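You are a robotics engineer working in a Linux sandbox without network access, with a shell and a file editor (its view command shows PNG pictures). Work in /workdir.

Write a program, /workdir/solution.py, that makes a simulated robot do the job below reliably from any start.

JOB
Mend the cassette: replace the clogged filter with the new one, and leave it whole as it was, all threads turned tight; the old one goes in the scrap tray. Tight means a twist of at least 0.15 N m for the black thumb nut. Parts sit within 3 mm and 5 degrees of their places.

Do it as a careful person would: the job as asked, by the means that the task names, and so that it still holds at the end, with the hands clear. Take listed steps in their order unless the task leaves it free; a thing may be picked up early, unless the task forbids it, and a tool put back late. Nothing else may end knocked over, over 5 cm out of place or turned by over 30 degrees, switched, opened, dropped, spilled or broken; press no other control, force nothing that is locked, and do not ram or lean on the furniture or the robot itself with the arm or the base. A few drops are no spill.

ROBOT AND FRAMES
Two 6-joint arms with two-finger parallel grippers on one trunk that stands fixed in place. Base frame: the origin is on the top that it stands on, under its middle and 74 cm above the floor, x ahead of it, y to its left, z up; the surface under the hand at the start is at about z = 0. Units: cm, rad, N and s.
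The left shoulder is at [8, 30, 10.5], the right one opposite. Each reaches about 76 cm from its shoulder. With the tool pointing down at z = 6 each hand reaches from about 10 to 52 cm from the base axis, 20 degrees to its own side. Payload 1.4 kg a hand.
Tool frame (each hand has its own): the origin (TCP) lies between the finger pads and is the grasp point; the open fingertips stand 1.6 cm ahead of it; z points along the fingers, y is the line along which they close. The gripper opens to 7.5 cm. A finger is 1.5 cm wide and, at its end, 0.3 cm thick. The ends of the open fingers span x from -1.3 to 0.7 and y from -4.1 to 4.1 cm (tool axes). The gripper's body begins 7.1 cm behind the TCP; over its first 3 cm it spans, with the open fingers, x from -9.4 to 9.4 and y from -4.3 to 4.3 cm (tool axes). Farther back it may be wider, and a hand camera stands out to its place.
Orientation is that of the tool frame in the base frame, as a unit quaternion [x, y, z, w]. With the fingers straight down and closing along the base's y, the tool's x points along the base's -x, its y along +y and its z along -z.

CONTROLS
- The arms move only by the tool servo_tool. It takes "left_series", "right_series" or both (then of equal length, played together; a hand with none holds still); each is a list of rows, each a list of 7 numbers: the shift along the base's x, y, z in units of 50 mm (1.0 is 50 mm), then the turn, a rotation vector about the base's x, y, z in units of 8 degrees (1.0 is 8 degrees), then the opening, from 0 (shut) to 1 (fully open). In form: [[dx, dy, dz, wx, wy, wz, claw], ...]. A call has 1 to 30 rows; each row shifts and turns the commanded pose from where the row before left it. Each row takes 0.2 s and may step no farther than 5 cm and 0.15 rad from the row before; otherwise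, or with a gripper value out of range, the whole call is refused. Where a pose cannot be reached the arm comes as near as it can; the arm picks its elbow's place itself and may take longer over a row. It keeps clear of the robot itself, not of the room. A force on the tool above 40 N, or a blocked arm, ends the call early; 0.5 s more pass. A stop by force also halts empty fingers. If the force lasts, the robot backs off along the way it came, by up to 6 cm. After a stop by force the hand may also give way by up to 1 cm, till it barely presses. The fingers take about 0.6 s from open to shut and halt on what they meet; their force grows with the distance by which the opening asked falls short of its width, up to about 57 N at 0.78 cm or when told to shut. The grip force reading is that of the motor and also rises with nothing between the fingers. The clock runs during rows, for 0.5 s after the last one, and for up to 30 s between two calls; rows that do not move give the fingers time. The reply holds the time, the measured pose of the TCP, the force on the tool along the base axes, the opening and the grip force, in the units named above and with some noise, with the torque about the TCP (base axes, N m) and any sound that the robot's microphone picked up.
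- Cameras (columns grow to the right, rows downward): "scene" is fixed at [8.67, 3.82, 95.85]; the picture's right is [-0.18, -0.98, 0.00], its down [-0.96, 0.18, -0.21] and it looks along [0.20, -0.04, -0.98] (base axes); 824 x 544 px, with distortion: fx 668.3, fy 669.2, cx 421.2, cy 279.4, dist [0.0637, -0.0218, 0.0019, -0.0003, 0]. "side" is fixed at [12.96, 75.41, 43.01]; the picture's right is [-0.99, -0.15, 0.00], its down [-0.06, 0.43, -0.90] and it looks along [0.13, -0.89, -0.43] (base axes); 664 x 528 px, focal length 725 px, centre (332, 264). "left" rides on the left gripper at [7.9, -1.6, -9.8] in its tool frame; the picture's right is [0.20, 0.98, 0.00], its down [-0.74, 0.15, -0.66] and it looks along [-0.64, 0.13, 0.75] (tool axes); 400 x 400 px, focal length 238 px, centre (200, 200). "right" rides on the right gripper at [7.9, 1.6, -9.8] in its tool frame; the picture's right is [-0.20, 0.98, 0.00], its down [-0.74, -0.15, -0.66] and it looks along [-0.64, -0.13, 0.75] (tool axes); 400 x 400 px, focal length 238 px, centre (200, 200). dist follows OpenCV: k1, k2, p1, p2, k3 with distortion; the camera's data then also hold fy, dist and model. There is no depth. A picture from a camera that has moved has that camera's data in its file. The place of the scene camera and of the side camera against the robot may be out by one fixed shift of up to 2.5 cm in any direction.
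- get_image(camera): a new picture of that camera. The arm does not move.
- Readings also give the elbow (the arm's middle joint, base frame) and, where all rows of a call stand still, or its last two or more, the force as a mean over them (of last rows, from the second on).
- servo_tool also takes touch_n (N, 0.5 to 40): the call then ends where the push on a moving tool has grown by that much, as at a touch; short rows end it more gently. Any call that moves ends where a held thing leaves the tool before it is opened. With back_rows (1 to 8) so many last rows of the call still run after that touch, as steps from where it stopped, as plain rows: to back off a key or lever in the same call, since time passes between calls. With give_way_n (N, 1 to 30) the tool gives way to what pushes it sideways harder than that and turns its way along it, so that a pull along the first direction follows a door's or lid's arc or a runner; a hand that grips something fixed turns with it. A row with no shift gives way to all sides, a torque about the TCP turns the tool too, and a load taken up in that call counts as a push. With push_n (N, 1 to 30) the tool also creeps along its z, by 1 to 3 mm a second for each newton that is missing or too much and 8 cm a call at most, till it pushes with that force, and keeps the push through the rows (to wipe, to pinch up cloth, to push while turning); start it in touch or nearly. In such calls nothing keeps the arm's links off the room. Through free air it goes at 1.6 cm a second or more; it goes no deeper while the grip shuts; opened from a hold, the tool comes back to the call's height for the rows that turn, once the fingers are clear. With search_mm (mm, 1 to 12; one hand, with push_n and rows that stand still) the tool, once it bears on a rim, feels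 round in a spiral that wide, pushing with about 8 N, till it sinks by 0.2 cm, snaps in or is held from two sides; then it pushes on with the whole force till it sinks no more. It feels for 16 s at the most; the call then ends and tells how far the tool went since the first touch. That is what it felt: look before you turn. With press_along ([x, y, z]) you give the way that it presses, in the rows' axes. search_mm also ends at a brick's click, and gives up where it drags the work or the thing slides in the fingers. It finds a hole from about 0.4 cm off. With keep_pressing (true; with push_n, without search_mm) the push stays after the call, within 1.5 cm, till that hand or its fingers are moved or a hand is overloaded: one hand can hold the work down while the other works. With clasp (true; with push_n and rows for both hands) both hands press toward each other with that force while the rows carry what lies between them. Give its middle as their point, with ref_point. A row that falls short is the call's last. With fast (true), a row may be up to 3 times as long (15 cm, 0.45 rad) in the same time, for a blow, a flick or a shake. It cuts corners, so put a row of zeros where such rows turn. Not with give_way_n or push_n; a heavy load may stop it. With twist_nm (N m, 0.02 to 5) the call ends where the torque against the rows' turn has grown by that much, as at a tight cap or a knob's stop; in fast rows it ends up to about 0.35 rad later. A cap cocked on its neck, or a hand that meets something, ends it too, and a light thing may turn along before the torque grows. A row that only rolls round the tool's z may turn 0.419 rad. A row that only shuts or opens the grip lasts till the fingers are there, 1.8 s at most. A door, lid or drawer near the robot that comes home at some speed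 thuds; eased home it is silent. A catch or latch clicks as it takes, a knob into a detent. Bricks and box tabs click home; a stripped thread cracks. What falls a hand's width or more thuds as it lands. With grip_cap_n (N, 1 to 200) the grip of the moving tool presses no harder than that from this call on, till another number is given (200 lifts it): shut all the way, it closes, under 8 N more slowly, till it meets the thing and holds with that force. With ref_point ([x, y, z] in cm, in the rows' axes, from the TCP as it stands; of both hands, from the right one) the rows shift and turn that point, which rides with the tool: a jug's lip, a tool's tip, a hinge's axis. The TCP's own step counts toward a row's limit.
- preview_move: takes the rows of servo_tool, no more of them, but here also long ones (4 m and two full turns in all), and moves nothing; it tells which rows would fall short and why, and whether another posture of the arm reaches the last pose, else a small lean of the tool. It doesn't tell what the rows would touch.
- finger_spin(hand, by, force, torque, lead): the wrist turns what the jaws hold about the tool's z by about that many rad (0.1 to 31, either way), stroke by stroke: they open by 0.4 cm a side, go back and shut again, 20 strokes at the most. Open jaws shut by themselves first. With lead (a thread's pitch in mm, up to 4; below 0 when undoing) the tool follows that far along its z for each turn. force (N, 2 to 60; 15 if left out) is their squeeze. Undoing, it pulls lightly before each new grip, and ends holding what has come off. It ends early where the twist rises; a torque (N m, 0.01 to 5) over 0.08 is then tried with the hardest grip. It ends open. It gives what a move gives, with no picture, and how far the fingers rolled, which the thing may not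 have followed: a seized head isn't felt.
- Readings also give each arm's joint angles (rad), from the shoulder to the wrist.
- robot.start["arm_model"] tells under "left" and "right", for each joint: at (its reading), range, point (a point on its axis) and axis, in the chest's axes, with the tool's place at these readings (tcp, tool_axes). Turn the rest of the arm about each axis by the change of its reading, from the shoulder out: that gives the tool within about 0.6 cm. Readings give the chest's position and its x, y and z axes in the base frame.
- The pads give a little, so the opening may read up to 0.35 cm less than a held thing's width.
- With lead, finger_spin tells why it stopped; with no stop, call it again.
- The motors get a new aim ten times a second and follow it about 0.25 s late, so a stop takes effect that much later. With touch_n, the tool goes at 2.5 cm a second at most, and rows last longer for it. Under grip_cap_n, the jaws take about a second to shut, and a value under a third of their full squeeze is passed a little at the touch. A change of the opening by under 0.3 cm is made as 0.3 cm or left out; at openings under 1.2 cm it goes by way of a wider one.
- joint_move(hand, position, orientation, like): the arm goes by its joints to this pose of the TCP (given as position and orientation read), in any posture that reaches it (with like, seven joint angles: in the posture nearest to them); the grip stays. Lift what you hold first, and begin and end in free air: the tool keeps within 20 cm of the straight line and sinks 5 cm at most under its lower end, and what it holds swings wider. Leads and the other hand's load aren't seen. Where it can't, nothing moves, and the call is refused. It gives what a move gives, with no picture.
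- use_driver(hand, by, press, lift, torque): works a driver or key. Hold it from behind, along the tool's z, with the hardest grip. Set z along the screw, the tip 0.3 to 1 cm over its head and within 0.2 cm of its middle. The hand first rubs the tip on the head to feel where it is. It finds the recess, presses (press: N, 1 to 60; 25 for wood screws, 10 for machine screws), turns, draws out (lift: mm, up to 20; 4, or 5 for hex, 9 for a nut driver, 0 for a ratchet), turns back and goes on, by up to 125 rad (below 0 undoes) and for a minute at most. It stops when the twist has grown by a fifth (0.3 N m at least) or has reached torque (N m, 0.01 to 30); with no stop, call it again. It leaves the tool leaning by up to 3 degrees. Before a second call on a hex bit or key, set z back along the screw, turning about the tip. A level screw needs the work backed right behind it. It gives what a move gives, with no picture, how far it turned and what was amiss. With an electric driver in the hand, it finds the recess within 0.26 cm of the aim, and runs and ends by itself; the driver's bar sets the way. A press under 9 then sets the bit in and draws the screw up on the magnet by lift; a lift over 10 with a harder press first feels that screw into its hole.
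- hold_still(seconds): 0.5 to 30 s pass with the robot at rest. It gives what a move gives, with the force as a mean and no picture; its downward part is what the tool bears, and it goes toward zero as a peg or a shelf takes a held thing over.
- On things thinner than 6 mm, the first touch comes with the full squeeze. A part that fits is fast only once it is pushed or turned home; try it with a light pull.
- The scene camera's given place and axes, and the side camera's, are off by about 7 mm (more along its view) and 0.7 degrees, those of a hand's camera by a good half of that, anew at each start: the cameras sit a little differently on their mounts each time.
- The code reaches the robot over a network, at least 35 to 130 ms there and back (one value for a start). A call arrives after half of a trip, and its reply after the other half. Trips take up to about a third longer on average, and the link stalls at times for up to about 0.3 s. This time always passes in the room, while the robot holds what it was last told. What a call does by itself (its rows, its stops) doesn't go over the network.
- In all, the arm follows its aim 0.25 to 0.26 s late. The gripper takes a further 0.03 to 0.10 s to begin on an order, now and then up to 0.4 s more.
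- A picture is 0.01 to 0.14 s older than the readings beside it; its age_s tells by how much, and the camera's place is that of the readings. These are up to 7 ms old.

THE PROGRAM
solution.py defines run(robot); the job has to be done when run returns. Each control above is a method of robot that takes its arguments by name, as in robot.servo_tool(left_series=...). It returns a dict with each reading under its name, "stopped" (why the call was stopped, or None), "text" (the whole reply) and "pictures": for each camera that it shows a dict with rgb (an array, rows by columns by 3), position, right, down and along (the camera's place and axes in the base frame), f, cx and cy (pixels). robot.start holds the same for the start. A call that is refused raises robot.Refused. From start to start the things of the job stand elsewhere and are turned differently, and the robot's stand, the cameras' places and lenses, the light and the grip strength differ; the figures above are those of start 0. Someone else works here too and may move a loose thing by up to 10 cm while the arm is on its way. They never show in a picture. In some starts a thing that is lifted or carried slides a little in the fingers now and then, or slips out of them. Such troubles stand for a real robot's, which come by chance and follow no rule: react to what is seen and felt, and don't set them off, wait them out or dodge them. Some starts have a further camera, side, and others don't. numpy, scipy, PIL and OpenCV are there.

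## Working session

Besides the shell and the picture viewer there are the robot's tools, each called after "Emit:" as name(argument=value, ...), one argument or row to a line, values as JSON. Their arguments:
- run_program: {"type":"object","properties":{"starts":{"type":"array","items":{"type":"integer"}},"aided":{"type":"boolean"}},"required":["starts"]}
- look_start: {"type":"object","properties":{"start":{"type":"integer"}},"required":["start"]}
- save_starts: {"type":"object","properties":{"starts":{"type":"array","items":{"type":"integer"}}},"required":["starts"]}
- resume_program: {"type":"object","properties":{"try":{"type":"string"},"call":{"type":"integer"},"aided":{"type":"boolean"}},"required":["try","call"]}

Start 0 reads:
time_s: 0.0
left_position: [39.76, 29.44, 11.57]
left_orientation: [-0.002, 1.0, -0.007, -0.003]
left_contact_force: [-0.4, 0.8, 0.3]
left_wrist_torque: [0.01, 0.01, 0.05]
left_finger_gap: 7.5
left_finger_force: 0.0
left_joint angles: [0.009, 0.436, 0.0, 1.332, 1.382, 1.557, 0.012]
left_elbow: [19.08, 29.9, 34.39]
right_position: [39.81, -29.46, 12.07]
right_orientation: [0.0, 1.0, 0.006, -0.012]
right_contact_force: [0.9, 1.3, -1.0]
right_wrist_torque: [0.03, -0.02, 0.0]
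right_finger_gap: 7.5
right_finger_force: 0.1
right_joint angles: [0.009, 0.454, 0.0, 1.288, 1.424, 1.559, 0.007]
right_elbow: [19.61, -29.9, 34.21]
chest position: [0.01, -0.0, 10.51]
chest axes: [[1.0, 0.0, 0.0], [0.0, 1.0, 0.0], [0.0, 0.0, 1.0]]
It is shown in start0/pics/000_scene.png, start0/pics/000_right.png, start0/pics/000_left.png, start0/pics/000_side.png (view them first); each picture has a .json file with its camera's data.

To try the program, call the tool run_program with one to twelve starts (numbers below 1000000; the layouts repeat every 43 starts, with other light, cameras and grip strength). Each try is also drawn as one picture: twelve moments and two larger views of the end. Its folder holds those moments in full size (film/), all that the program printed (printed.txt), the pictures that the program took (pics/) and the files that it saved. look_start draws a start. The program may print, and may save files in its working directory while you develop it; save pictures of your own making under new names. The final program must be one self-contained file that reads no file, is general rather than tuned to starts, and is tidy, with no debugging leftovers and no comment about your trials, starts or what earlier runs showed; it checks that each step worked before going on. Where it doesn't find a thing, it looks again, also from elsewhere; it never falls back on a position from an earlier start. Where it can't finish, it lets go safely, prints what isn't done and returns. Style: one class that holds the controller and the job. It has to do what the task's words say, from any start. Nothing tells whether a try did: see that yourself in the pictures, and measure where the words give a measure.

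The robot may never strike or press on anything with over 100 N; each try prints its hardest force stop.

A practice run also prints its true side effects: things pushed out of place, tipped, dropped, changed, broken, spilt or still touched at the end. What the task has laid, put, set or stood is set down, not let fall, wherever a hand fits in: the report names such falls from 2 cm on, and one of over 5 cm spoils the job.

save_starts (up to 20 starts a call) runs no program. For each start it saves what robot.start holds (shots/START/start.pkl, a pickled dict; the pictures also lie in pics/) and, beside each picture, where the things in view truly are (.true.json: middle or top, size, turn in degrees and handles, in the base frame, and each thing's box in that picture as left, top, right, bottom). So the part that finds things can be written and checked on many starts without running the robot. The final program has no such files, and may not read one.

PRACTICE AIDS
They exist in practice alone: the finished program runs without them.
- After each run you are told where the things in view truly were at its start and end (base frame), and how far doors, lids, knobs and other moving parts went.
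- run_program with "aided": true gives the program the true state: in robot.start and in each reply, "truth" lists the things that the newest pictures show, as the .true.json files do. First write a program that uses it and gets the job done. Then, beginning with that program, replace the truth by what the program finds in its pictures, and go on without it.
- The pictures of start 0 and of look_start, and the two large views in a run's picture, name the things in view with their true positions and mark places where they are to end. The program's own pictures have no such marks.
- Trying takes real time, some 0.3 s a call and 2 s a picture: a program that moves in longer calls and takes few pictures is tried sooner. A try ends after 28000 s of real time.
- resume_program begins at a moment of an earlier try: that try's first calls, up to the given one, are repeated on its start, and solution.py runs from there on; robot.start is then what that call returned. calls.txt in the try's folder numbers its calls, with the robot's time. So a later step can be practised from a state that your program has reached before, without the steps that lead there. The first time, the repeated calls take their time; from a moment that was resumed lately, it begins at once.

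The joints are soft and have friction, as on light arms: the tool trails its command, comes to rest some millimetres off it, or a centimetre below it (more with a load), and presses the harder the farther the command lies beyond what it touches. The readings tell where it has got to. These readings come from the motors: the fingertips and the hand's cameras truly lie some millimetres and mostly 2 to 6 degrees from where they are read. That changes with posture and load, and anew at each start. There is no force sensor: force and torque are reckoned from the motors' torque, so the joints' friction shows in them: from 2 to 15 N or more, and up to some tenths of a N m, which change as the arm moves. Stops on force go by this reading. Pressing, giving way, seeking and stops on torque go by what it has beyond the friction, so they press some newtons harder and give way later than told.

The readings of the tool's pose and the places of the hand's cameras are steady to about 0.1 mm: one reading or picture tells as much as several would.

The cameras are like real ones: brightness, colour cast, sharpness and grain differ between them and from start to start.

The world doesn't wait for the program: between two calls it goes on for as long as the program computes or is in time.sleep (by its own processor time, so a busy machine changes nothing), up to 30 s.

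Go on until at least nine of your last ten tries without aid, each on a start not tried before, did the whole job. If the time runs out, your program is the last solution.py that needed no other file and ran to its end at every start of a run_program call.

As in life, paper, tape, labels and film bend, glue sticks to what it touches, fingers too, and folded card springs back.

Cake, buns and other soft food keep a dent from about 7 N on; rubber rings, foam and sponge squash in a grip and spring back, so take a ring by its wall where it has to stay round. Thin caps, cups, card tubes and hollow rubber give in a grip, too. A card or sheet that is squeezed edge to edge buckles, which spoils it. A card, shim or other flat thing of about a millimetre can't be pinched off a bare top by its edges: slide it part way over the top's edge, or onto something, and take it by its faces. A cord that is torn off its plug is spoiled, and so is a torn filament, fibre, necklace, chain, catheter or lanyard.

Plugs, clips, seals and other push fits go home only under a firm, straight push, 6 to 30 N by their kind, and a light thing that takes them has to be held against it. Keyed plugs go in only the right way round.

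```bash
cd /workdir && ls -laR . | head -50 && cat start0/pics/*.json; nproc; free -g; python3 -c "import cv2, scipy, numpy; print(cv2.__version__, scipy.__version__, numpy.__version__)"; python3 --version
```

```text
.:
total 16
drwxr-xr-x  4 agent agent 4096 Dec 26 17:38 .
drwxr-xr-x 22 root  root  4096 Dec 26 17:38 ..
drwxr-xr-x  2 agent agent 4096 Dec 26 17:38 pics
drwxr-xr-x  3 agent agent 4096 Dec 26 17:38 start0

./pics:
total 8
drwxr-xr-x 2 agent agent 4096 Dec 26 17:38 .
drwxr-xr-x 4 agent agent 4096 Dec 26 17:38 ..

./start0:
total 12
drwxr-xr-x 3 agent agent 4096 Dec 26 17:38 .
drwxr-xr-x 4 agent agent 4096 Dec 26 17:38 ..
drwxr-xr-x 2 agent agent 4096 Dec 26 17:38 pics

./start0/pics:
total 1528
drwxr-xr-x 2 agent agent   4096 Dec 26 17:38 .
drwxr-xr-x 3 agent agent   4096 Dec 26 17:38 ..
-rw-r--r-- 1 agent agent    196 Jan  1  1970 000_left.json
-rw-r--r-- 1 agent agent 187286 Jan  1  1970 000_left.png
-rw-r--r-- 1 agent agent    196 Jan  1  1970 000_right.json
-rw-r--r-- 1 agent agent 226845 Jan  1  1970 000_right.png
-rw-r--r-- 1 agent agent    273 Jan  1  1970 000_scene.json
-rw-r--r-- 1 agent agent 669690 Jan  1  1970 000_scene.png
-rw-r--r-- 1 agent agent    195 Jan  1  1970 000_side.json
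-rw-r--r-- 1 agent agent 447861 Jan  1  1970 000_side.png
{"position": [31.99, 27.82, 21.42], "right": [-0.2062, 0.9784, -0.0114], "down": [0.7427, 0.1641, 0.6493], "along": [0.6372, 0.1254, -0.7604], "f": 237.7, "cx": 200.0, "cy": 200.0, "age_s": 0.114}{"position": [32.1, -28.07, 22.02], "right": [0.2025, 0.9793, 0.0074], "down": [0.7536, -0.1606, 0.6375], "along": [0.6254, -0.1235, -0.7705], "f": 237.7, "cx": 200.0, "cy": 200.0, "age_s": 0.108}{"position": [8.67, 3.82, 95.85], "right": [-0.1829, -0.9831, 0.0], "down": [-0.9616, 0.1789, -0.2083], "along": [0.2048, -0.0381, -0.9781], "f": 668.3, "cx": 421.2, "cy": 279.4, "fy": 669.2, "dist": [0.0637, -0.0218, 0.0019, -0.0003, 0], "model": "radial", "age_s": 0.113}{"position": [12.96, 75.41, 43.01], "right": [-0.9892, -0.1466, 0.0], "down": [-0.0634, 0.4277, -0.9017], "along": [0.1322, -0.892, -0.4324], "f": 725.3, "cx": 332.0, "cy": 264.0, "age_s": 0.114}2
               total        used        free      shared  buff/cache   available
Mem:               3           0           3           0           0           3
Swap:              0           0           0
4.12.0 1.16.1 2.3.5
Python 3.13.15
```

View /workdir/start0/pics/000_scene.png

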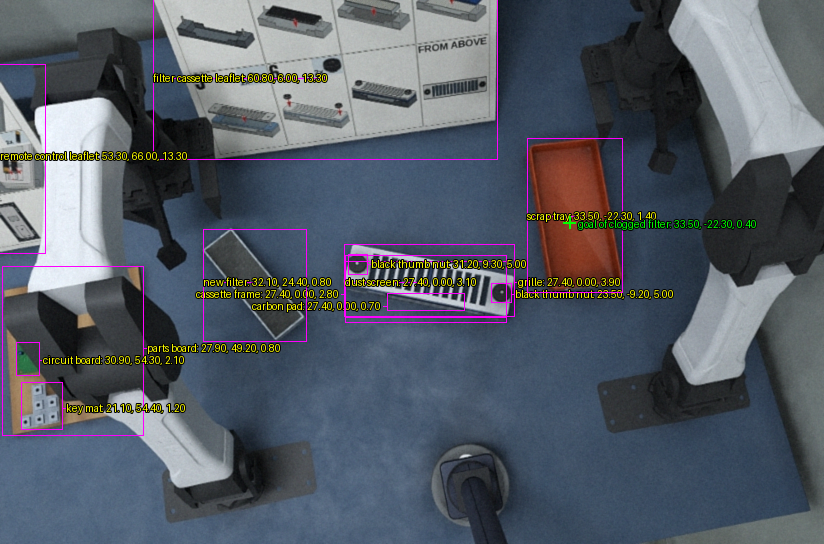

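View /workdir/start0/pics/000_right.png

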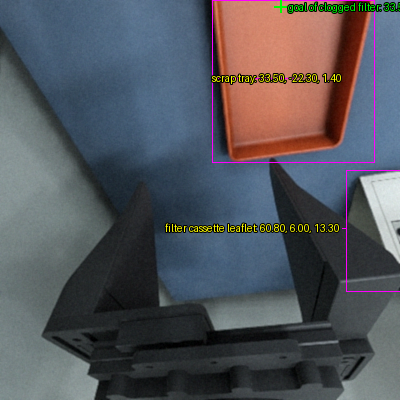

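View /workdir/start0/pics/000_left.png

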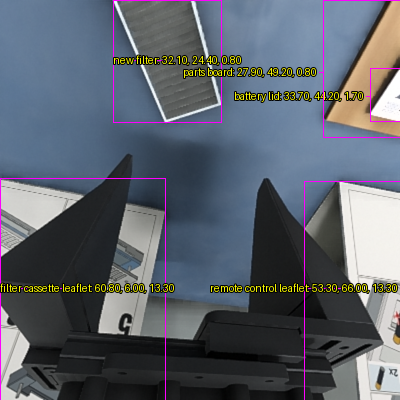

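View /workdir/start0/pics/000_side.png

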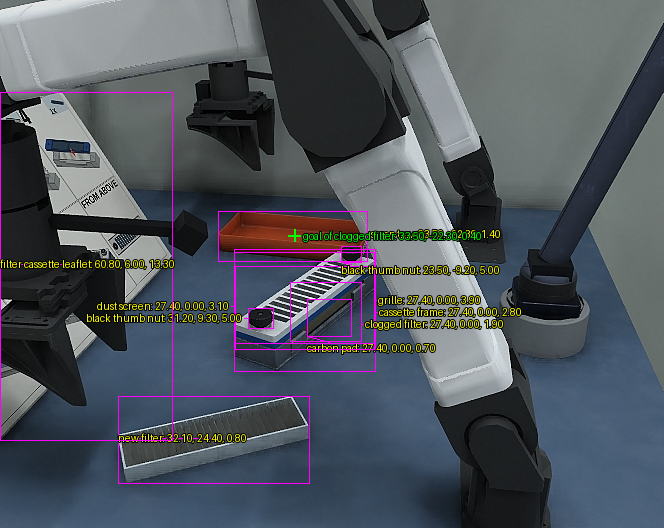

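Emit:
save_starts(
  starts=[0,1,2,3,4,5,6,7,8,9,10,11,12,13,14,15,16,17,18,19],
)

```text
shots/0: start.pkl, pics/000_scene.true.json, pics/000_right.true.json, pics/000_left.true.json, pics/000_side.true.json
shots/1: start.pkl, pics/000_scene.true.json, pics/000_right.true.json, pics/000_left.true.json, pics/000_side.true.json
shots/2: start.pkl, pics/000_scene.true.json, pics/000_right.true.json, pics/000_left.true.json, pics/000_side.true.json
shots/3: start.pkl, pics/000_scene.true.json, pics/000_right.true.json, pics/000_left.true.json, pics/000_side.true.json
shots/4: start.pkl, pics/000_scene.true.json, pics/000_right.true.json, pics/000_left.true.json, pics/000_side.true.json
shots/5: start.pkl, pics/000_scene.true.json, pics/000_right.true.json, pics/000_left.true.json, pics/000_side.true.json
shots/6: start.pkl, pics/000_scene.true.json, pics/000_right.true.json, pics/000_left.true.json, pics/000_side.true.json
shots/7: start.pkl, pics/000_scene.true.json, pics/000_right.true.json, pics/000_left.true.json, pics/000_side.true.json
shots/8: start.pkl, pics/000_scene.true.json, pics/000_right.true.json, pics/000_left.true.json, pics/000_side.true.json
shots/9: start.pkl, pics/000_scene.true.json, pics/000_right.true.json, pics/000_left.true.json, pics/000_side.true.json
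shots/10: start.pkl, pics/000_scene.true.json, pics/000_right.true.json, pics/000_left.true.json, pics/000_side.true.json
shots/11: start.pkl, pics/000_scene.true.json, pics/000_right.true.json, pics/000_left.true.json, pics/000_side.true.json
shots/12: start.pkl, pics/000_scene.true.json, pics/000_right.true.json, pics/000_left.true.json, pics/000_side.true.json
shots/13: start.pkl, pics/000_scene.true.json, pics/000_right.true.json, pics/000_left.true.json, pics/000_side.true.json
shots/14: start.pkl, pics/000_scene.true.json, pics/000_right.true.json, pics/000_left.true.json, pics/000_side.true.json
shots/15: start.pkl, pics/000_scene.true.json, pics/000_right.true.json, pics/000_left.true.json, pics/000_side.true.json
shots/16: start.pkl, pics/000_scene.true.json, pics/000_right.true.json, pics/000_left.true.json, pics/000_side.true.json
shots/17: start.pkl, pics/000_scene.true.json, pics/000_right.true.json, pics/000_left.true.json, pics/000_side.true.json
shots/18: start.pkl, pics/000_scene.true.json, pics/000_right.true.json, pics/000_left.true.json, pics/000_side.true.json
shots/19: start.pkl, pics/000_scene.true.json, pics/000_right.true.json, pics/000_left.true.json, pics/000_side.true.json
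```

Emit:
save_starts(
  starts=[20,21,22,23,24,25,26,27,28,29,30,31,32,33,34,35,36,37,38,39],
)

```text
shots/20: start.pkl, pics/000_scene.true.json, pics/000_right.true.json, pics/000_left.true.json, pics/000_side.true.json
shots/21: start.pkl, pics/000_scene.true.json, pics/000_right.true.json, pics/000_left.true.json, pics/000_side.true.json
shots/22: start.pkl, pics/000_scene.true.json, pics/000_right.true.json, pics/000_left.true.json, pics/000_side.true.json
shots/23: start.pkl, pics/000_scene.true.json, pics/000_right.true.json, pics/000_left.true.json, pics/000_side.true.json
shots/24: start.pkl, pics/000_scene.true.json, pics/000_right.true.json, pics/000_left.true.json, pics/000_side.true.json
shots/25: start.pkl, pics/000_scene.true.json, pics/000_right.true.json, pics/000_left.true.json, pics/000_side.true.json
shots/26: start.pkl, pics/000_scene.true.json, pics/000_right.true.json, pics/000_left.true.json, pics/000_side.true.json
shots/27: start.pkl, pics/000_scene.true.json, pics/000_right.true.json, pics/000_left.true.json, pics/000_side.true.json
shots/28: start.pkl, pics/000_scene.true.json, pics/000_right.true.json, pics/000_left.true.json, pics/000_side.true.json
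shots/29: start.pkl, pics/000_scene.true.json, pics/000_right.true.json, pics/000_left.true.json, pics/000_side.true.json
shots/30: start.pkl, pics/000_scene.true.json, pics/000_right.true.json, pics/000_left.true.json, pics/000_side.true.json
shots/31: start.pkl, pics/000_scene.true.json, pics/000_right.true.json, pics/000_left.true.json, pics/000_side.true.json
shots/32: start.pkl, pics/000_scene.true.json, pics/000_right.true.json, pics/000_left.true.json, pics/000_side.true.json
shots/33: start.pkl, pics/000_scene.true.json, pics/000_right.true.json, pics/000_left.true.json, pics/000_side.true.json
shots/34: start.pkl, pics/000_scene.true.json, pics/000_right.true.json, pics/000_left.true.json, pics/000_side.true.json
shots/35: start.pkl, pics/000_scene.true.json, pics/000_right.true.json, pics/000_left.true.json, pics/000_side.true.json
shots/36: start.pkl, pics/000_scene.true.json, pics/000_right.true.json, pics/000_left.true.json, pics/000_side.true.json
shots/37: start.pkl, pics/000_scene.true.json, pics/000_right.true.json, pics/000_left.true.json, pics/000_side.true.json
shots/38: start.pkl, pics/000_scene.true.json, pics/000_right.true.json, pics/000_left.true.json, pics/000_side.true.json
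shots/39: start.pkl, pics/000_scene.true.json, pics/000_right.true.json, pics/000_left.true.json, pics/000_side.true.json
```

Emit:
save_starts(
  starts=[40,41,42,43,44,45,46,47,48,49,50,51,52,53,54,55,56,57,58,59],
)

```text
shots/40: start.pkl, pics/000_scene.true.json, pics/000_right.true.json, pics/000_left.true.json, pics/000_side.true.json
shots/41: start.pkl, pics/000_scene.true.json, pics/000_right.true.json, pics/000_left.true.json, pics/000_side.true.json
shots/42: start.pkl, pics/000_scene.true.json, pics/000_right.true.json, pics/000_left.true.json, pics/000_side.true.json
shots/43: start.pkl, pics/000_scene.true.json, pics/000_right.true.json, pics/000_left.true.json, pics/000_side.true.json
shots/44: start.pkl, pics/000_scene.true.json, pics/000_right.true.json, pics/000_left.true.json, pics/000_side.true.json
shots/45: start.pkl, pics/000_scene.true.json, pics/000_right.true.json, pics/000_left.true.json, pics/000_side.true.json
shots/46: start.pkl, pics/000_scene.true.json, pics/000_right.true.json, pics/000_left.true.json, pics/000_side.true.json
shots/47: start.pkl, pics/000_scene.true.json, pics/000_right.true.json, pics/000_left.true.json, pics/000_side.true.json
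shots/48: start.pkl, pics/000_scene.true.json, pics/000_right.true.json, pics/000_left.true.json, pics/000_side.true.json
shots/49: start.pkl, pics/000_scene.true.json, pics/000_right.true.json, pics/000_left.true.json, pics/000_side.true.json
shots/50: start.pkl, pics/000_scene.true.json, pics/000_right.true.json, pics/000_left.true.json, pics/000_side.true.json
shots/51: start.pkl, pics/000_scene.true.json, pics/000_right.true.json, pics/000_left.true.json, pics/000_side.true.json
shots/52: start.pkl, pics/000_scene.true.json, pics/000_right.true.json, pics/000_left.true.json, pics/000_side.true.json
shots/53: start.pkl, pics/000_scene.true.json, pics/000_right.true.json, pics/000_left.true.json, pics/000_side.true.json
shots/54: start.pkl, pics/000_scene.true.json, pics/000_right.true.json, pics/000_left.true.json, pics/000_side.true.json
shots/55: start.pkl, pics/000_scene.true.json, pics/000_right.true.json, pics/000_left.true.json, pics/000_side.true.json
shots/56: start.pkl, pics/000_scene.true.json, pics/000_right.true.json, pics/000_left.true.json, pics/000_side.true.json
shots/57: start.pkl, pics/000_scene.true.json, pics/000_right.true.json, pics/000_left.true.json, pics/000_side.true.json
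shots/58: start.pkl, pics/000_scene.true.json, pics/000_right.true.json, pics/000_left.true.json, pics/000_side.true.json
shots/59: start.pkl, pics/000_scene.true.json, pics/000_right.true.json, pics/000_left.true.json, pics/000_side.true.json
```

```bash
cd /workdir && ls -R shots/0 shots/1; cat shots/0/pics/000_scene.true.json; echo; python3 -c "
import pickle
d=pickle.load(open('shots/0/start.pkl','rb'))
for k,v in d.items():
    if k=='pictures':
        for c,p in v.items(): print(c,{a:(b if a!='rgb' else b.shape) for a,b in p.items()})
    else: print(k,repr(v))
"
```

```text
shots/0:
pics
start.pkl

shots/0/pics:
000_left.json
000_left.png
000_left.true.json
000_right.json
000_right.png
000_right.true.json
000_scene.json
000_scene.png
000_scene.true.json
000_side.json
000_side.png
000_side.true.json

shots/1:
pics
start.pkl

shots/1/pics:
000_left.json
000_left.png
000_left.true.json
000_right.json
000_right.png
000_right.true.json
000_scene.json
000_scene.png
000_scene.true.json
000_side.json
000_side.png
000_side.true.json
{"time_s": 0.0, "things": [{"name": "cassette frame", "centre": [27.4, 0.0, 2.8], "size": [22.8, 6.0, 5.6], "yaw": -112.0, "tilt": 0, "foot_top_z": [0.0, 5.6], "box": [345, 261, 506, 322]}, {"name": "carbon pad", "centre": [27.4, 0.0, 0.7], "size": [16.8, 5.0, 0.8], "yaw": -112.0, "tilt": 0, "foot_top_z": [0.3, 1.1], "box": [387, 293, 464, 310]}, {"name": "new filter", "centre": [32.1, 24.4, 0.8], "size": [16.8, 5.0, 1.6], "yaw": -151.0, "tilt": 0, "foot_top_z": [0.0, 1.6], "box": [203, 229, 306, 341]}, {"name": "dust screen", "centre": [27.4, 0.0, 3.1], "size": [22.8, 5.6, 0.8], "yaw": -112.0, "tilt": 0, "foot_top_z": [2.7, 3.5], "box": [345, 255, 506, 317]}, {"name": "grille", "centre": [27.4, 0.0, 3.9], "size": [22.8, 5.6, 0.8], "yaw": -112.0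, "tilt": 0, "foot_top_z": [3.5, 4.3], "box": [344, 244, 514, 316]}, {"name": "black thumb nut", "centre": [31.2, 9.3, 5.0], "size": [2.6, 2.6, 1.4], "yaw": -112.0, "tilt": 0, "foot_top_z": [4.3, 5.7], "box": [348, 254, 367, 274]}, {"name": "black thumb nut", "centre": [23.5, -9.2, 5.0], "size": [2.6, 2.6, 1.4], "yaw": -112.0, "tilt": 0, "foot_top_z": [4.3, 5.7], "box": [491, 283, 511, 302]}, {"name": "clogged filter", "centre": [27.4, 0.0, 1.9], "size": [16.8, 5.0, 1.6], "yaw": -112.0, "tilt": 0, "foot_top_z": [1.1, 2.7]}, {"name": "scrap tray", "top": [33.5, -22.3, 0.4], "size": [9.0, 20.4], "yaw": -94.0}, {"name": "scrap tray", "centre": [33.5, -22.3, 1.4], "size": [10.0, 21.5, 2.8], "yaw": -94.0, "tilt": 0, "foot_top_z": [0.0, 2.8], "box": [527, 138, 622, 292]}, {"name": "battery lid", "centre": [33.7, 44.2, 1.7], "size": [3.1, 5.4, 0.2], "yaw": -90.0, "tilt": 0, "foot_top_z": [1.6, 1.8]}, {"name": "parts board", "centre": [27.9, 49.2, 0.8], "size": [18.4, 20.0, 1.6], "yaw": -90.0, "tilt": 0, "foot_top_z": [0.0, 1.6], "box": [2, 266, 143, 435]}, {"name": "circuit board", "centre": [30.9, 54.3, 2.1], "size": [4.6, 10.9, 1.0], "yaw": -92.0, "tilt": 0, "foot_top_z": [1.6, 2.6], "box": [16, 342, 39, 375]}, {"name": "filter cassette leaflet", "centre": [60.8, 6.0, 13.3], "size": [42.0, 19.3, 26.5], "yaw": -92.0, "tilt": 0, "foot_top_z": [0.0, 26.5], "box": [153, -3, 497, 159]}, {"name": "key mat", "centre": [21.1, 54.4, 1.2], "size": [5.0, 5.6, 0.8], "yaw": -90.0, "tilt": 0, "foot_top_z": [0.8, 1.6], "box": [21, 382, 62, 429]}, {"name": "remote control leaflet", "centre": [53.3, 66.0, 13.3], "size": [42.0, 19.3, 26.5], "yaw": -90.0, "tilt": 0, "foot_top_z": [0.0, 26.5], "box": [-10, 64, 45, 253]}]}
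stopped None
text 'time_s: 0.0\nleft_position: [39.76, 29.44, 11.57]\nleft_orientation: [-0.002, 1.0, -0.007, -0.003]\nleft_contact_force: [-0.4, 0.8, 0.3]\nleft_wrist_torque: [0.01, 0.01, 0.05]\nleft_finger_gap: 7.5\nleft_finger_force: 0.0\nleft_joint angles: [0.009, 0.436, 0.0, 1.332, 1.382, 1.557, 0.012]\nleft_elbow: [19.08, 29.9, 34.39]\nright_position: [39.81, -29.46, 12.07]\nright_orientation: [0.0, 1.0, 0.006, -0.012]\nright_contact_force: [0.9, 1.3, -1.0]\nright_wrist_torque: [0.03, -0.02, 0.0]\nright_finger_gap: 7.5\nright_finger_force: 0.1\nright_joint angles: [0.009, 0.454, 0.0, 1.288, 1.424, 1.559, 0.007]\nright_elbow: [19.61, -29.9, 34.21]\nchest position: [0.01, -0.0, 10.51]\nchest axes: [[1.0, 0.0, 0.0], [0.0, 1.0, 0.0], [0.0, 0.0, 1.0]]'
time_s 0.0
left_position [39.76, 29.44, 11.57]
left_orientation [-0.002, 1.0, -0.007, -0.003]
left_contact_force [-0.4, 0.8, 0.3]
left_wrist_torque [0.01, 0.01, 0.05]
left_finger_gap 7.5
left_finger_force 0.0
left_joint angles [0.009, 0.436, 0.0, 1.332, 1.382, 1.557, 0.012]
left_elbow [19.08, 29.9, 34.39]
right_position [39.81, -29.46, 12.07]
right_orientation [0.0, 1.0, 0.006, -0.012]
right_contact_force [0.9, 1.3, -1.0]
right_wrist_torque [0.03, -0.02, 0.0]
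right_finger_gap 7.5
right_finger_force 0.1
right_joint angles [0.009, 0.454, 0.0, 1.288, 1.424, 1.559, 0.007]
right_elbow [19.61, -29.9, 34.21]
chest position [0.01, -0.0, 10.51]
chest axes [[1.0, 0.0, 0.0], [0.0, 1.0, 0.0], [0.0, 0.0, 1.0]]
scene {'position': array([ 8.67,  3.82, 95.85]), 'right': array([-0.1829, -0.9831,  0.    ]), 'down': array([-0.9616,  0.1789, -0.2083]), 'along': array([ 0.2048, -0.0381, -0.9781]), 'f': 668.3, 'cx': 421.2, 'cy': 279.4, 'fy': 669.2, 'dist': array([ 0.0637, -0.0218,  0.0019, -0.0003,  0.    ]), 'model': 'radial', 'age_s': 0.113, 'rgb': (544, 824, 3)}
right {'position': array([ 32.1 , -28.07,  22.02]), 'right': array([0.2025, 0.9793, 0.0074]), 'down': array([ 0.7536, -0.1606,  0.6375]), 'along': array([ 0.6254, -0.1235, -0.7705]), 'f': 237.7, 'cx': 200.0, 'cy': 200.0, 'age_s': 0.108, 'rgb': (400, 400, 3)}
left {'position': array([31.99, 27.82, 21.42]), 'right': array([-0.2062,  0.9784, -0.0114]), 'down': array([0.7427, 0.1641, 0.6493]), 'along': array([ 0.6372,  0.1254, -0.7604]), 'f': 237.7, 'cx': 200.0, 'cy': 200.0, 'age_s': 0.114, 'rgb': (400, 400, 3)}
side {'position': array([12.96, 75.41, 43.01]), 'right': array([-0.9892, -0.1466,  0.    ]), 'down': array([-0.0634,  0.4277, -0.9017]), 'along': array([ 0.1322, -0.892 , -0.4324]), 'f': 725.3, 'cx': 332.0, 'cy': 264.0, 'age_s': 0.114, 'rgb': (528, 664, 3)}
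arm_model {'left': {'at': [0.00873, 0.43563, 0.0, 1.33116, 1.38248, 1.55718, 0.01204], 'range': [[-2.58309, 3.01942], [-1.53589, 2.05949], [0.0, 0.0], [0.03491, 3.05433], [-1.53589, 1.53589], [0.03491, 3.10669], [-2.05949, 2.05949]], 'point': [[6.0, 30.0, -4.09], [8.0, 29.98, 0.0], [8.0, 29.98, 0.0], [19.14, 29.88, 23.94], [44.34, 29.67, 25.05], [48.23, 29.63, 17.63], [44.25, 29.62, 14.13]], 'axis': [[0.0, 0.0, -1.0], [0.0087, 1.0, 0.0], [0.0, 0.0, 0.0], [0.0087, 1.0, 0.0], [0.0087, 1.0, 0.0], [0.9999, -0.0087, -0.0076], [0.0077, 0.0136, 0.9999]], 'slides': [False, False, False, False, False, False, False], 'tcp': [39.75, 29.43, 1.06], 'tool_axes': [[-1.0, -0.0033, 0.0078], [-0.0034, 0.9999, -0.0135], [-0.0077, -0.0136, -0.9999]]}, 'right': {'at': [0.00855, 0.45448, 0.0, 1.28718, 1.42332, 1.55893, 0.00785], 'range': [[-2.58309, 3.01942], [-1.53589, 2.05949], [0.0, 0.0], [0.03491, 3.05433], [-1.53589, 1.53589], [0.03491, 3.10669], [-2.05949, 2.05949]], 'point': [[6.0, -30.0, -4.09], [8.0, -29.98, 0.0], [8.0, -29.98, 0.0], [19.59, -29.88, 23.72], [44.75, -29.67, 25.47], [48.53, -29.64, 17.98], [44.5, -29.63, 14.54]], 'axis': [[0.0, 0.0, 1.0], [-0.0085, 1.0, 0.0], [0.0, 0.0, 0.0], [-0.0085, 1.0, 0.0], [-0.0085, 1.0, 0.0], [-0.9997, -0.0085, 0.0235], [-0.0236, 0.0117, -0.9997]], 'slides': [False, False, False, False, False, False, False], 'tcp': [39.79, -29.48, 1.55], 'tool_axes': [[-0.9997, -0.0007, 0.0236], [-0.0004, 0.9999, 0.0117], [-0.0236, 0.0117, -0.9997]]}}
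```

```bash
cd /workdir && mkdir -p w && cat > w/sum.py <<'E'
import json,glob,pickle
for s in range(60):
    th=[]
    for f in glob.glob(f'shots/{s}/pics/*.true.json'):
        for t in json.load(open(f))['things']:
            k=(t['name'],tuple(t.get('centre',t.get('top'))))
            if k not in [x[0] for x in th]: th.append((k,t))
    d=pickle.load(open(f'shots/{s}/start.pkl','rb'))
    print(s,list(d['pictures']),d['left_position'],d['right_position'],d['chest position'], d['pictures']['scene']['position'])
    for k,t in sorted(th,key=lambda x:x[0]):
        if 'centre' in t: print('    ',t['name'],t['centre'],t['size'],t['yaw'])
E
python3 w/sum.py > w/sum.txt; head -120 w/sum.txt
```

```text
0 ['scene', 'right', 'left', 'side'] [39.76, 29.44, 11.57] [39.81, -29.46, 12.07] [0.01, -0.0, 10.51] [ 8.67  3.82 95.85]
     battery lid [33.7, 44.2, 1.7] [3.1, 5.4, 0.2] -90.0
     black thumb nut [23.5, -9.2, 5.0] [2.6, 2.6, 1.4] -112.0
     black thumb nut [31.2, 9.3, 5.0] [2.6, 2.6, 1.4] -112.0
     carbon pad [27.4, 0.0, 0.7] [16.8, 5.0, 0.8] -112.0
     cassette frame [27.4, 0.0, 2.8] [22.8, 6.0, 5.6] -112.0
     circuit board [30.9, 54.3, 2.1] [4.6, 10.9, 1.0] -92.0
     clogged filter [27.4, 0.0, 1.9] [16.8, 5.0, 1.6] -112.0
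     dust screen [27.4, 0.0, 3.1] [22.8, 5.6, 0.8] -112.0
     filter cassette leaflet [60.8, 6.0, 13.3] [42.0, 19.3, 26.5] -92.0
     grille [27.4, 0.0, 3.9] [22.8, 5.6, 0.8] -112.0
     key mat [21.1, 54.4, 1.2] [5.0, 5.6, 0.8] -90.0
     new filter [32.1, 24.4, 0.8] [16.8, 5.0, 1.6] -151.0
     parts board [27.9, 49.2, 0.8] [18.4, 20.0, 1.6] -90.0
     remote control leaflet [53.3, 66.0, 13.3] [42.0, 19.3, 26.5] -90.0
     scrap tray [33.5, -22.3, 1.4] [10.0, 21.5, 2.8] -94.0
1 ['scene', 'right', 'left', 'side'] [39.88, 29.39, 11.39] [39.85, -29.48, 12.08] [-0.0, -0.01, 10.5] [ -3.21 -15.9   92.91]
     battery lid [38.7, 34.2, 1.7] [3.1, 5.4, 0.2] -90.0
     black battery [31.9, 32.0, 1.5] [1.0, 4.4, 1.0] -90.0
     black battery [31.9, 36.4, 1.5] [1.0, 4.4, 1.0] -90.0
     black thumb nut [26.5, 1.6, 5.0] [2.6, 2.6, 1.4] -161.0
     black thumb nut [45.4, 8.1, 5.0] [2.6, 2.6, 1.4] -161.0
     carbon pad [36.0, 4.9, 0.7] [16.8, 5.0, 0.8] -161.0
     cassette frame [36.0, 4.9, 2.8] [22.8, 6.0, 5.6] -161.0
     circuit board [35.9, 44.3, 2.1] [4.6, 10.9, 1.0] -92.0
     clogged filter [36.0, 4.9, 1.9] [16.8, 5.0, 1.6] -161.0
     dust screen [36.0, 4.9, 3.1] [22.8, 5.6, 0.8] -161.0
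     grille [36.0, 4.9, 3.9] [22.8, 5.6, 0.8] -161.0
     infrared window [25.3, 34.2, 1.4] [2.9, 0.8, 1.2] -87.0
     new filter [29.4, 18.8, 0.8] [16.8, 5.0, 1.6] -21.0
     parts board [32.9, 39.2, 0.8] [18.4, 20.0, 1.6] -90.0
     scrap tray [32.8, -24.4, 1.4] [10.0, 21.5, 2.8] -28.0
2 ['scene', 'right', 'left', 'side'] [39.67, 29.54, 11.61] [39.72, -29.46, 12.17] [0.0, 0.03, 10.5] [ 1.22 -0.65 93.66]
     battery lid [38.7, 39.2, 1.7] [3.1, 5.4, 0.2] -90.0
     black battery [31.9, 37.0, 1.5] [1.0, 4.4, 1.0] -90.0
     black battery [31.9, 41.4, 1.5] [1.0, 4.4, 1.0] -90.0
     black thumb nut [21.3, 5.0, 5.0] [2.6, 2.6, 1.4] -82.0
     black thumb nut [24.1, -14.8, 5.0] [2.6, 2.6, 1.4] -82.0
     carbon pad [22.7, -4.9, 0.7] [16.8, 5.0, 0.8] -82.0
     cassette frame [22.7, -4.9, 2.8] [22.8, 6.0, 5.6] -82.0
     circuit board [35.9, 49.3, 2.1] [4.6, 10.9, 1.0] -92.0
     clogged filter [22.7, -4.9, 1.9] [16.8, 5.0, 1.6] -82.0
     dust screen [22.7, -4.9, 3.1] [22.8, 5.6, 0.8] -82.0
     grille [22.7, -4.9, 3.9] [22.8, 5.6, 0.8] -82.0
     infrared window [25.3, 39.2, 1.4] [2.9, 0.8, 1.2] -87.0
     new filter [40.8, 18.0, 0.8] [16.8, 5.0, 1.6] -45.0
     parts board [32.9, 44.2, 0.8] [18.4, 20.0, 1.6] -90.0
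     scrap tray [26.6, -28.1, 1.4] [10.0, 21.5, 2.8] -109.0
3 ['scene', 'right', 'left', 'side'] [39.84, 29.44, 11.54] [39.87, -29.49, 12.08] [0.01, -0.01, 10.53] [ 6.33 -7.45 97.06]
     battery lid [38.7, 39.2, 1.7] [3.1, 5.4, 0.2] -90.0
     black battery [31.9, 37.0, 1.5] [1.0, 4.4, 1.0] -90.0
     black battery [31.9, 41.4, 1.5] [1.0, 4.4, 1.0] -90.0
     black thumb nut [17.7, -8.6, 5.0] [2.6, 2.6, 1.4] -156.0
     black thumb nut [35.9, -0.3, 5.0] [2.6, 2.6, 1.4] -156.0
     carbon pad [26.8, -4.4, 0.7] [16.8, 5.0, 0.8] -156.0
     cassette frame [26.8, -4.4, 2.8] [22.8, 6.0, 5.6] -156.0
     circuit board [35.9, 49.3, 2.1] [4.6, 10.9, 1.0] -92.0
     clogged filter [26.8, -4.4, 1.9] [16.8, 5.0, 1.6] -156.0
     dust screen [26.8, -4.4, 3.1] [22.8, 5.6, 0.8] -156.0
     grille [26.8, -4.4, 3.9] [22.8, 5.6, 0.8] -156.0
     infrared window [25.3, 39.2, 1.4] [2.9, 0.8, 1.2] -87.0
     new filter [27.4, 19.7, 0.8] [16.8, 5.0, 1.6] -53.0
     parts board [32.9, 44.2, 0.8] [18.4, 20.0, 1.6] -90.0
     scrap tray [25.2, -25.1, 1.4] [10.0, 21.5, 2.8] -56.0
4 ['scene', 'right', 'left', 'side'] [39.88, 29.53, 11.89] [39.66, -29.46, 12.24] [-0.0, -0.01, 10.51] [-4.98 -6.24 94.38]
     battery lid [33.7, 39.2, 1.7] [3.1, 5.4, 0.2] -90.0
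     black battery [26.9, 37.0, 1.5] [1.0, 4.4, 1.0] -90.0
     black battery [26.9, 41.4, 1.5] [1.0, 4.4, 1.0] -90.0
     black thumb nut [29.0, -5.9, 5.0] [2.6, 2.6, 1.4] -126.0
     black thumb nut [40.9, 10.2, 5.0] [2.6, 2.6, 1.4] -126.0
     carbon pad [35.0, 2.2, 0.7] [16.8, 5.0, 0.8] -126.0
     cassette frame [35.0, 2.2, 2.8] [22.8, 6.0, 5.6] -126.0
     circuit board [30.9, 49.3, 2.1] [4.6, 10.9, 1.0] -92.0
     clogged filter [35.0, 2.2, 1.9] [16.8, 5.0, 1.6] -126.0
     dust screen [35.0, 2.2, 3.1] [22.8, 5.6, 0.8] -126.0
     grille [35.0, 2.2, 3.9] [22.8, 5.6, 0.8] -126.0
     infrared window [20.3, 39.2, 1.4] [2.9, 0.8, 1.2] -87.0
     new filter [14.9, 7.2, 0.8] [16.8, 5.0, 1.6] -150.0
     parts board [27.9, 44.2, 0.8] [18.4, 20.0, 1.6] -90.0
     scrap tray [24.7, -27.8, 1.4] [10.0, 21.5, 2.8] -87.0
5 ['scene', 'right', 'left', 'side'] [39.7, 29.45, 11.54] [39.81, -29.52, 12.06] [-0.0, -0.01, 10.5] [ 4.95 -9.93 95.32]
     battery lid [38.7, 39.2, 1.7] [3.1, 5.4, 0.2] -90.0
     black battery [31.9, 37.0, 1.5] [1.0, 4.4, 1.0] -90.0
     black battery [31.9, 41.4, 1.5] [1.0, 4.4, 1.0] -90.0
     black thumb nut [12.6, 6.6, 5.0] [2.6, 2.6, 1.4] -51.0
     black thumb nut [25.2, -9.0, 5.0] [2.6, 2.6, 1.4] -51.0
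     cassette frame [18.9, -1.2, 2.8] [22.8, 6.0, 5.6] -51.0
     circuit board [35.9, 49.3, 2.1] [4.6, 10.9, 1.0] -92.0
     dust screen [18.9, -1.2, 3.1] [22.8, 5.6, 0.8] -51.0
     filter cassette leaflet [63.0, 3.8, 13.3] [42.0, 19.3, 26.5] -99.0
     grille [18.9, -1.2, 3.9] [22.8, 5.6, 0.8] -51.0
     infrared window [25.3, 39.2, 1.4] [2.9, 0.8, 1.2] -87.0
     key mat [26.1, 49.4, 1.2] [5.0, 5.6, 0.8] -90.0
     new filter [20.4, 20.5, 0.8] [16.8, 5.0, 1.6] -151.0
     parts board [32.9, 44.2, 0.8] [18.4, 20.0, 1.6] -90.0
     scrap tray [38.5, 5.1, 1.4] [10.0, 21.5, 2.8] -8.0
6 ['scene', 'right', 'left', 'side'] [40.0, 29.46, 11.34] [39.81, -29.45, 12.12] [-0.01, -0.02, 10.51] [15.58 -5.88 97.4 ]
     battery lid [38.7, 39.2, 1.7] [3.1, 5.4, 0.2] -90.0
     black battery [31.9, 37.0, 1.5] [1.0, 4.4, 1.0] -90.0
     black battery [31.9, 41.4, 1.5] [1.0, 4.4, 1.0] -90.0
     black thumb nut [36.5, 12.8, 5.0] [2.6, 2.6, 1.4] -76.0
     black thumb nut [41.3, -6.6, 5.0] [2.6, 2.6, 1.4] -76.0
     carbon pad [38.9, 3.1, 0.7] [16.8, 5.0, 0.8] -76.0
     cassette frame [38.9, 3.1, 2.8] [22.8, 6.0, 5.6] -76.0
     circuit board [35.9, 49.3, 2.1] [4.6, 10.9, 1.0] -92.0
     clogged filter [38.9, 3.1, 1.9] [16.8, 5.0, 1.6] -76.0
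     dust screen [38.9, 3.1, 3.1] [22.8, 5.6, 0.8] -76.0
     grille [38.9, 3.1, 3.9] [22.8, 5.6, 0.8] -76.0
     infrared window [25.3, 39.2, 1.4] [2.9, 0.8, 1.2] -87.0
     new filter [20.1, 20.8, 0.8] [16.8, 5.0, 1.6] -12.0
     parts board [32.9, 44.2, 0.8] [18.4, 20.0, 1.6] -90.0
     scrap tray [27.6, -25.8, 1.4] [10.0, 21.5, 2.8] -97.0
7 ['scene', 'right', 'left', 'side'] [39.73, 29.43, 11.48] [39.97, -29.48, 12.01] [0.0, -0.0, 10.5] [ 30.06 -11.28 103.05]
     battery lid [38.7, 29.2, 1.7] [3.1, 5.4, 0.2] -90.0
     black battery [31.9, 27.0, 1.5] [1.0, 4.4, 1.0] -90.0
     black battery [31.9, 31.4, 1.5] [1.0, 4.4, 1.0] -90.0
     black thumb nut [37.1, -10.2, 5.0] [2.6, 2.6, 1.4] -117.0
     black thumb nut [46.1, 7.7, 5.0] [2.6, 2.6, 1.4] -117.0
     carbon pad [41.6, -1.2, 0.7] [16.8, 5.0, 0.8] -117.0
     cassette frame [41.6, -1.2, 2.8] [22.8, 6.0, 5.6] -117.0
```

```bash
cd /workdir && cat > w/mont.py <<'E'
import cv2,sys,numpy as np
def mont(files,out,cols,scale=1.0,labels=None):
    ims=[]
    for i,f in enumerate(files):
        im=cv2.imread(f) if isinstance(f,str) else f
        if im is None: im=np.zeros((100,100,3),np.uint8)
        im=cv2.resize(im,None,fx=scale,fy=scale,interpolation=cv2.INTER_AREA if scale<1 else cv2.INTER_CUBIC)
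        cv2.putText(im,str(labels[i]) if labels else (f[-30:] if isinstance(f,str) else str(i)),(5,18),0,0.55,(0,255,255),2)
        ims.append(im)
    h=max(i.shape[0] for i in ims);w=max(i.shape[1] for i in ims)
    rows=(len(ims)+cols-1)//cols
    M=np.zeros((rows*h,cols*w,3),np.uint8)
    for i,im in enumerate(ims): M[i//cols*h:i//cols*h+im.shape[0],i%cols*w:i%cols*w+im.shape[1]]=im
    cv2.imwrite(out,M)
if __name__=='__main__':
    mont(sys.argv[4:],sys.argv[1],int(sys.argv[2]),float(sys.argv[3]))
E
python3 w/mont.py w/m0.png 3 0.75 $(for i in 0 1 2 3 4 5 6 7 8 9 10 11; do echo shots/$i/pics/000_scene.png; done)
```

```text
(no output)
```

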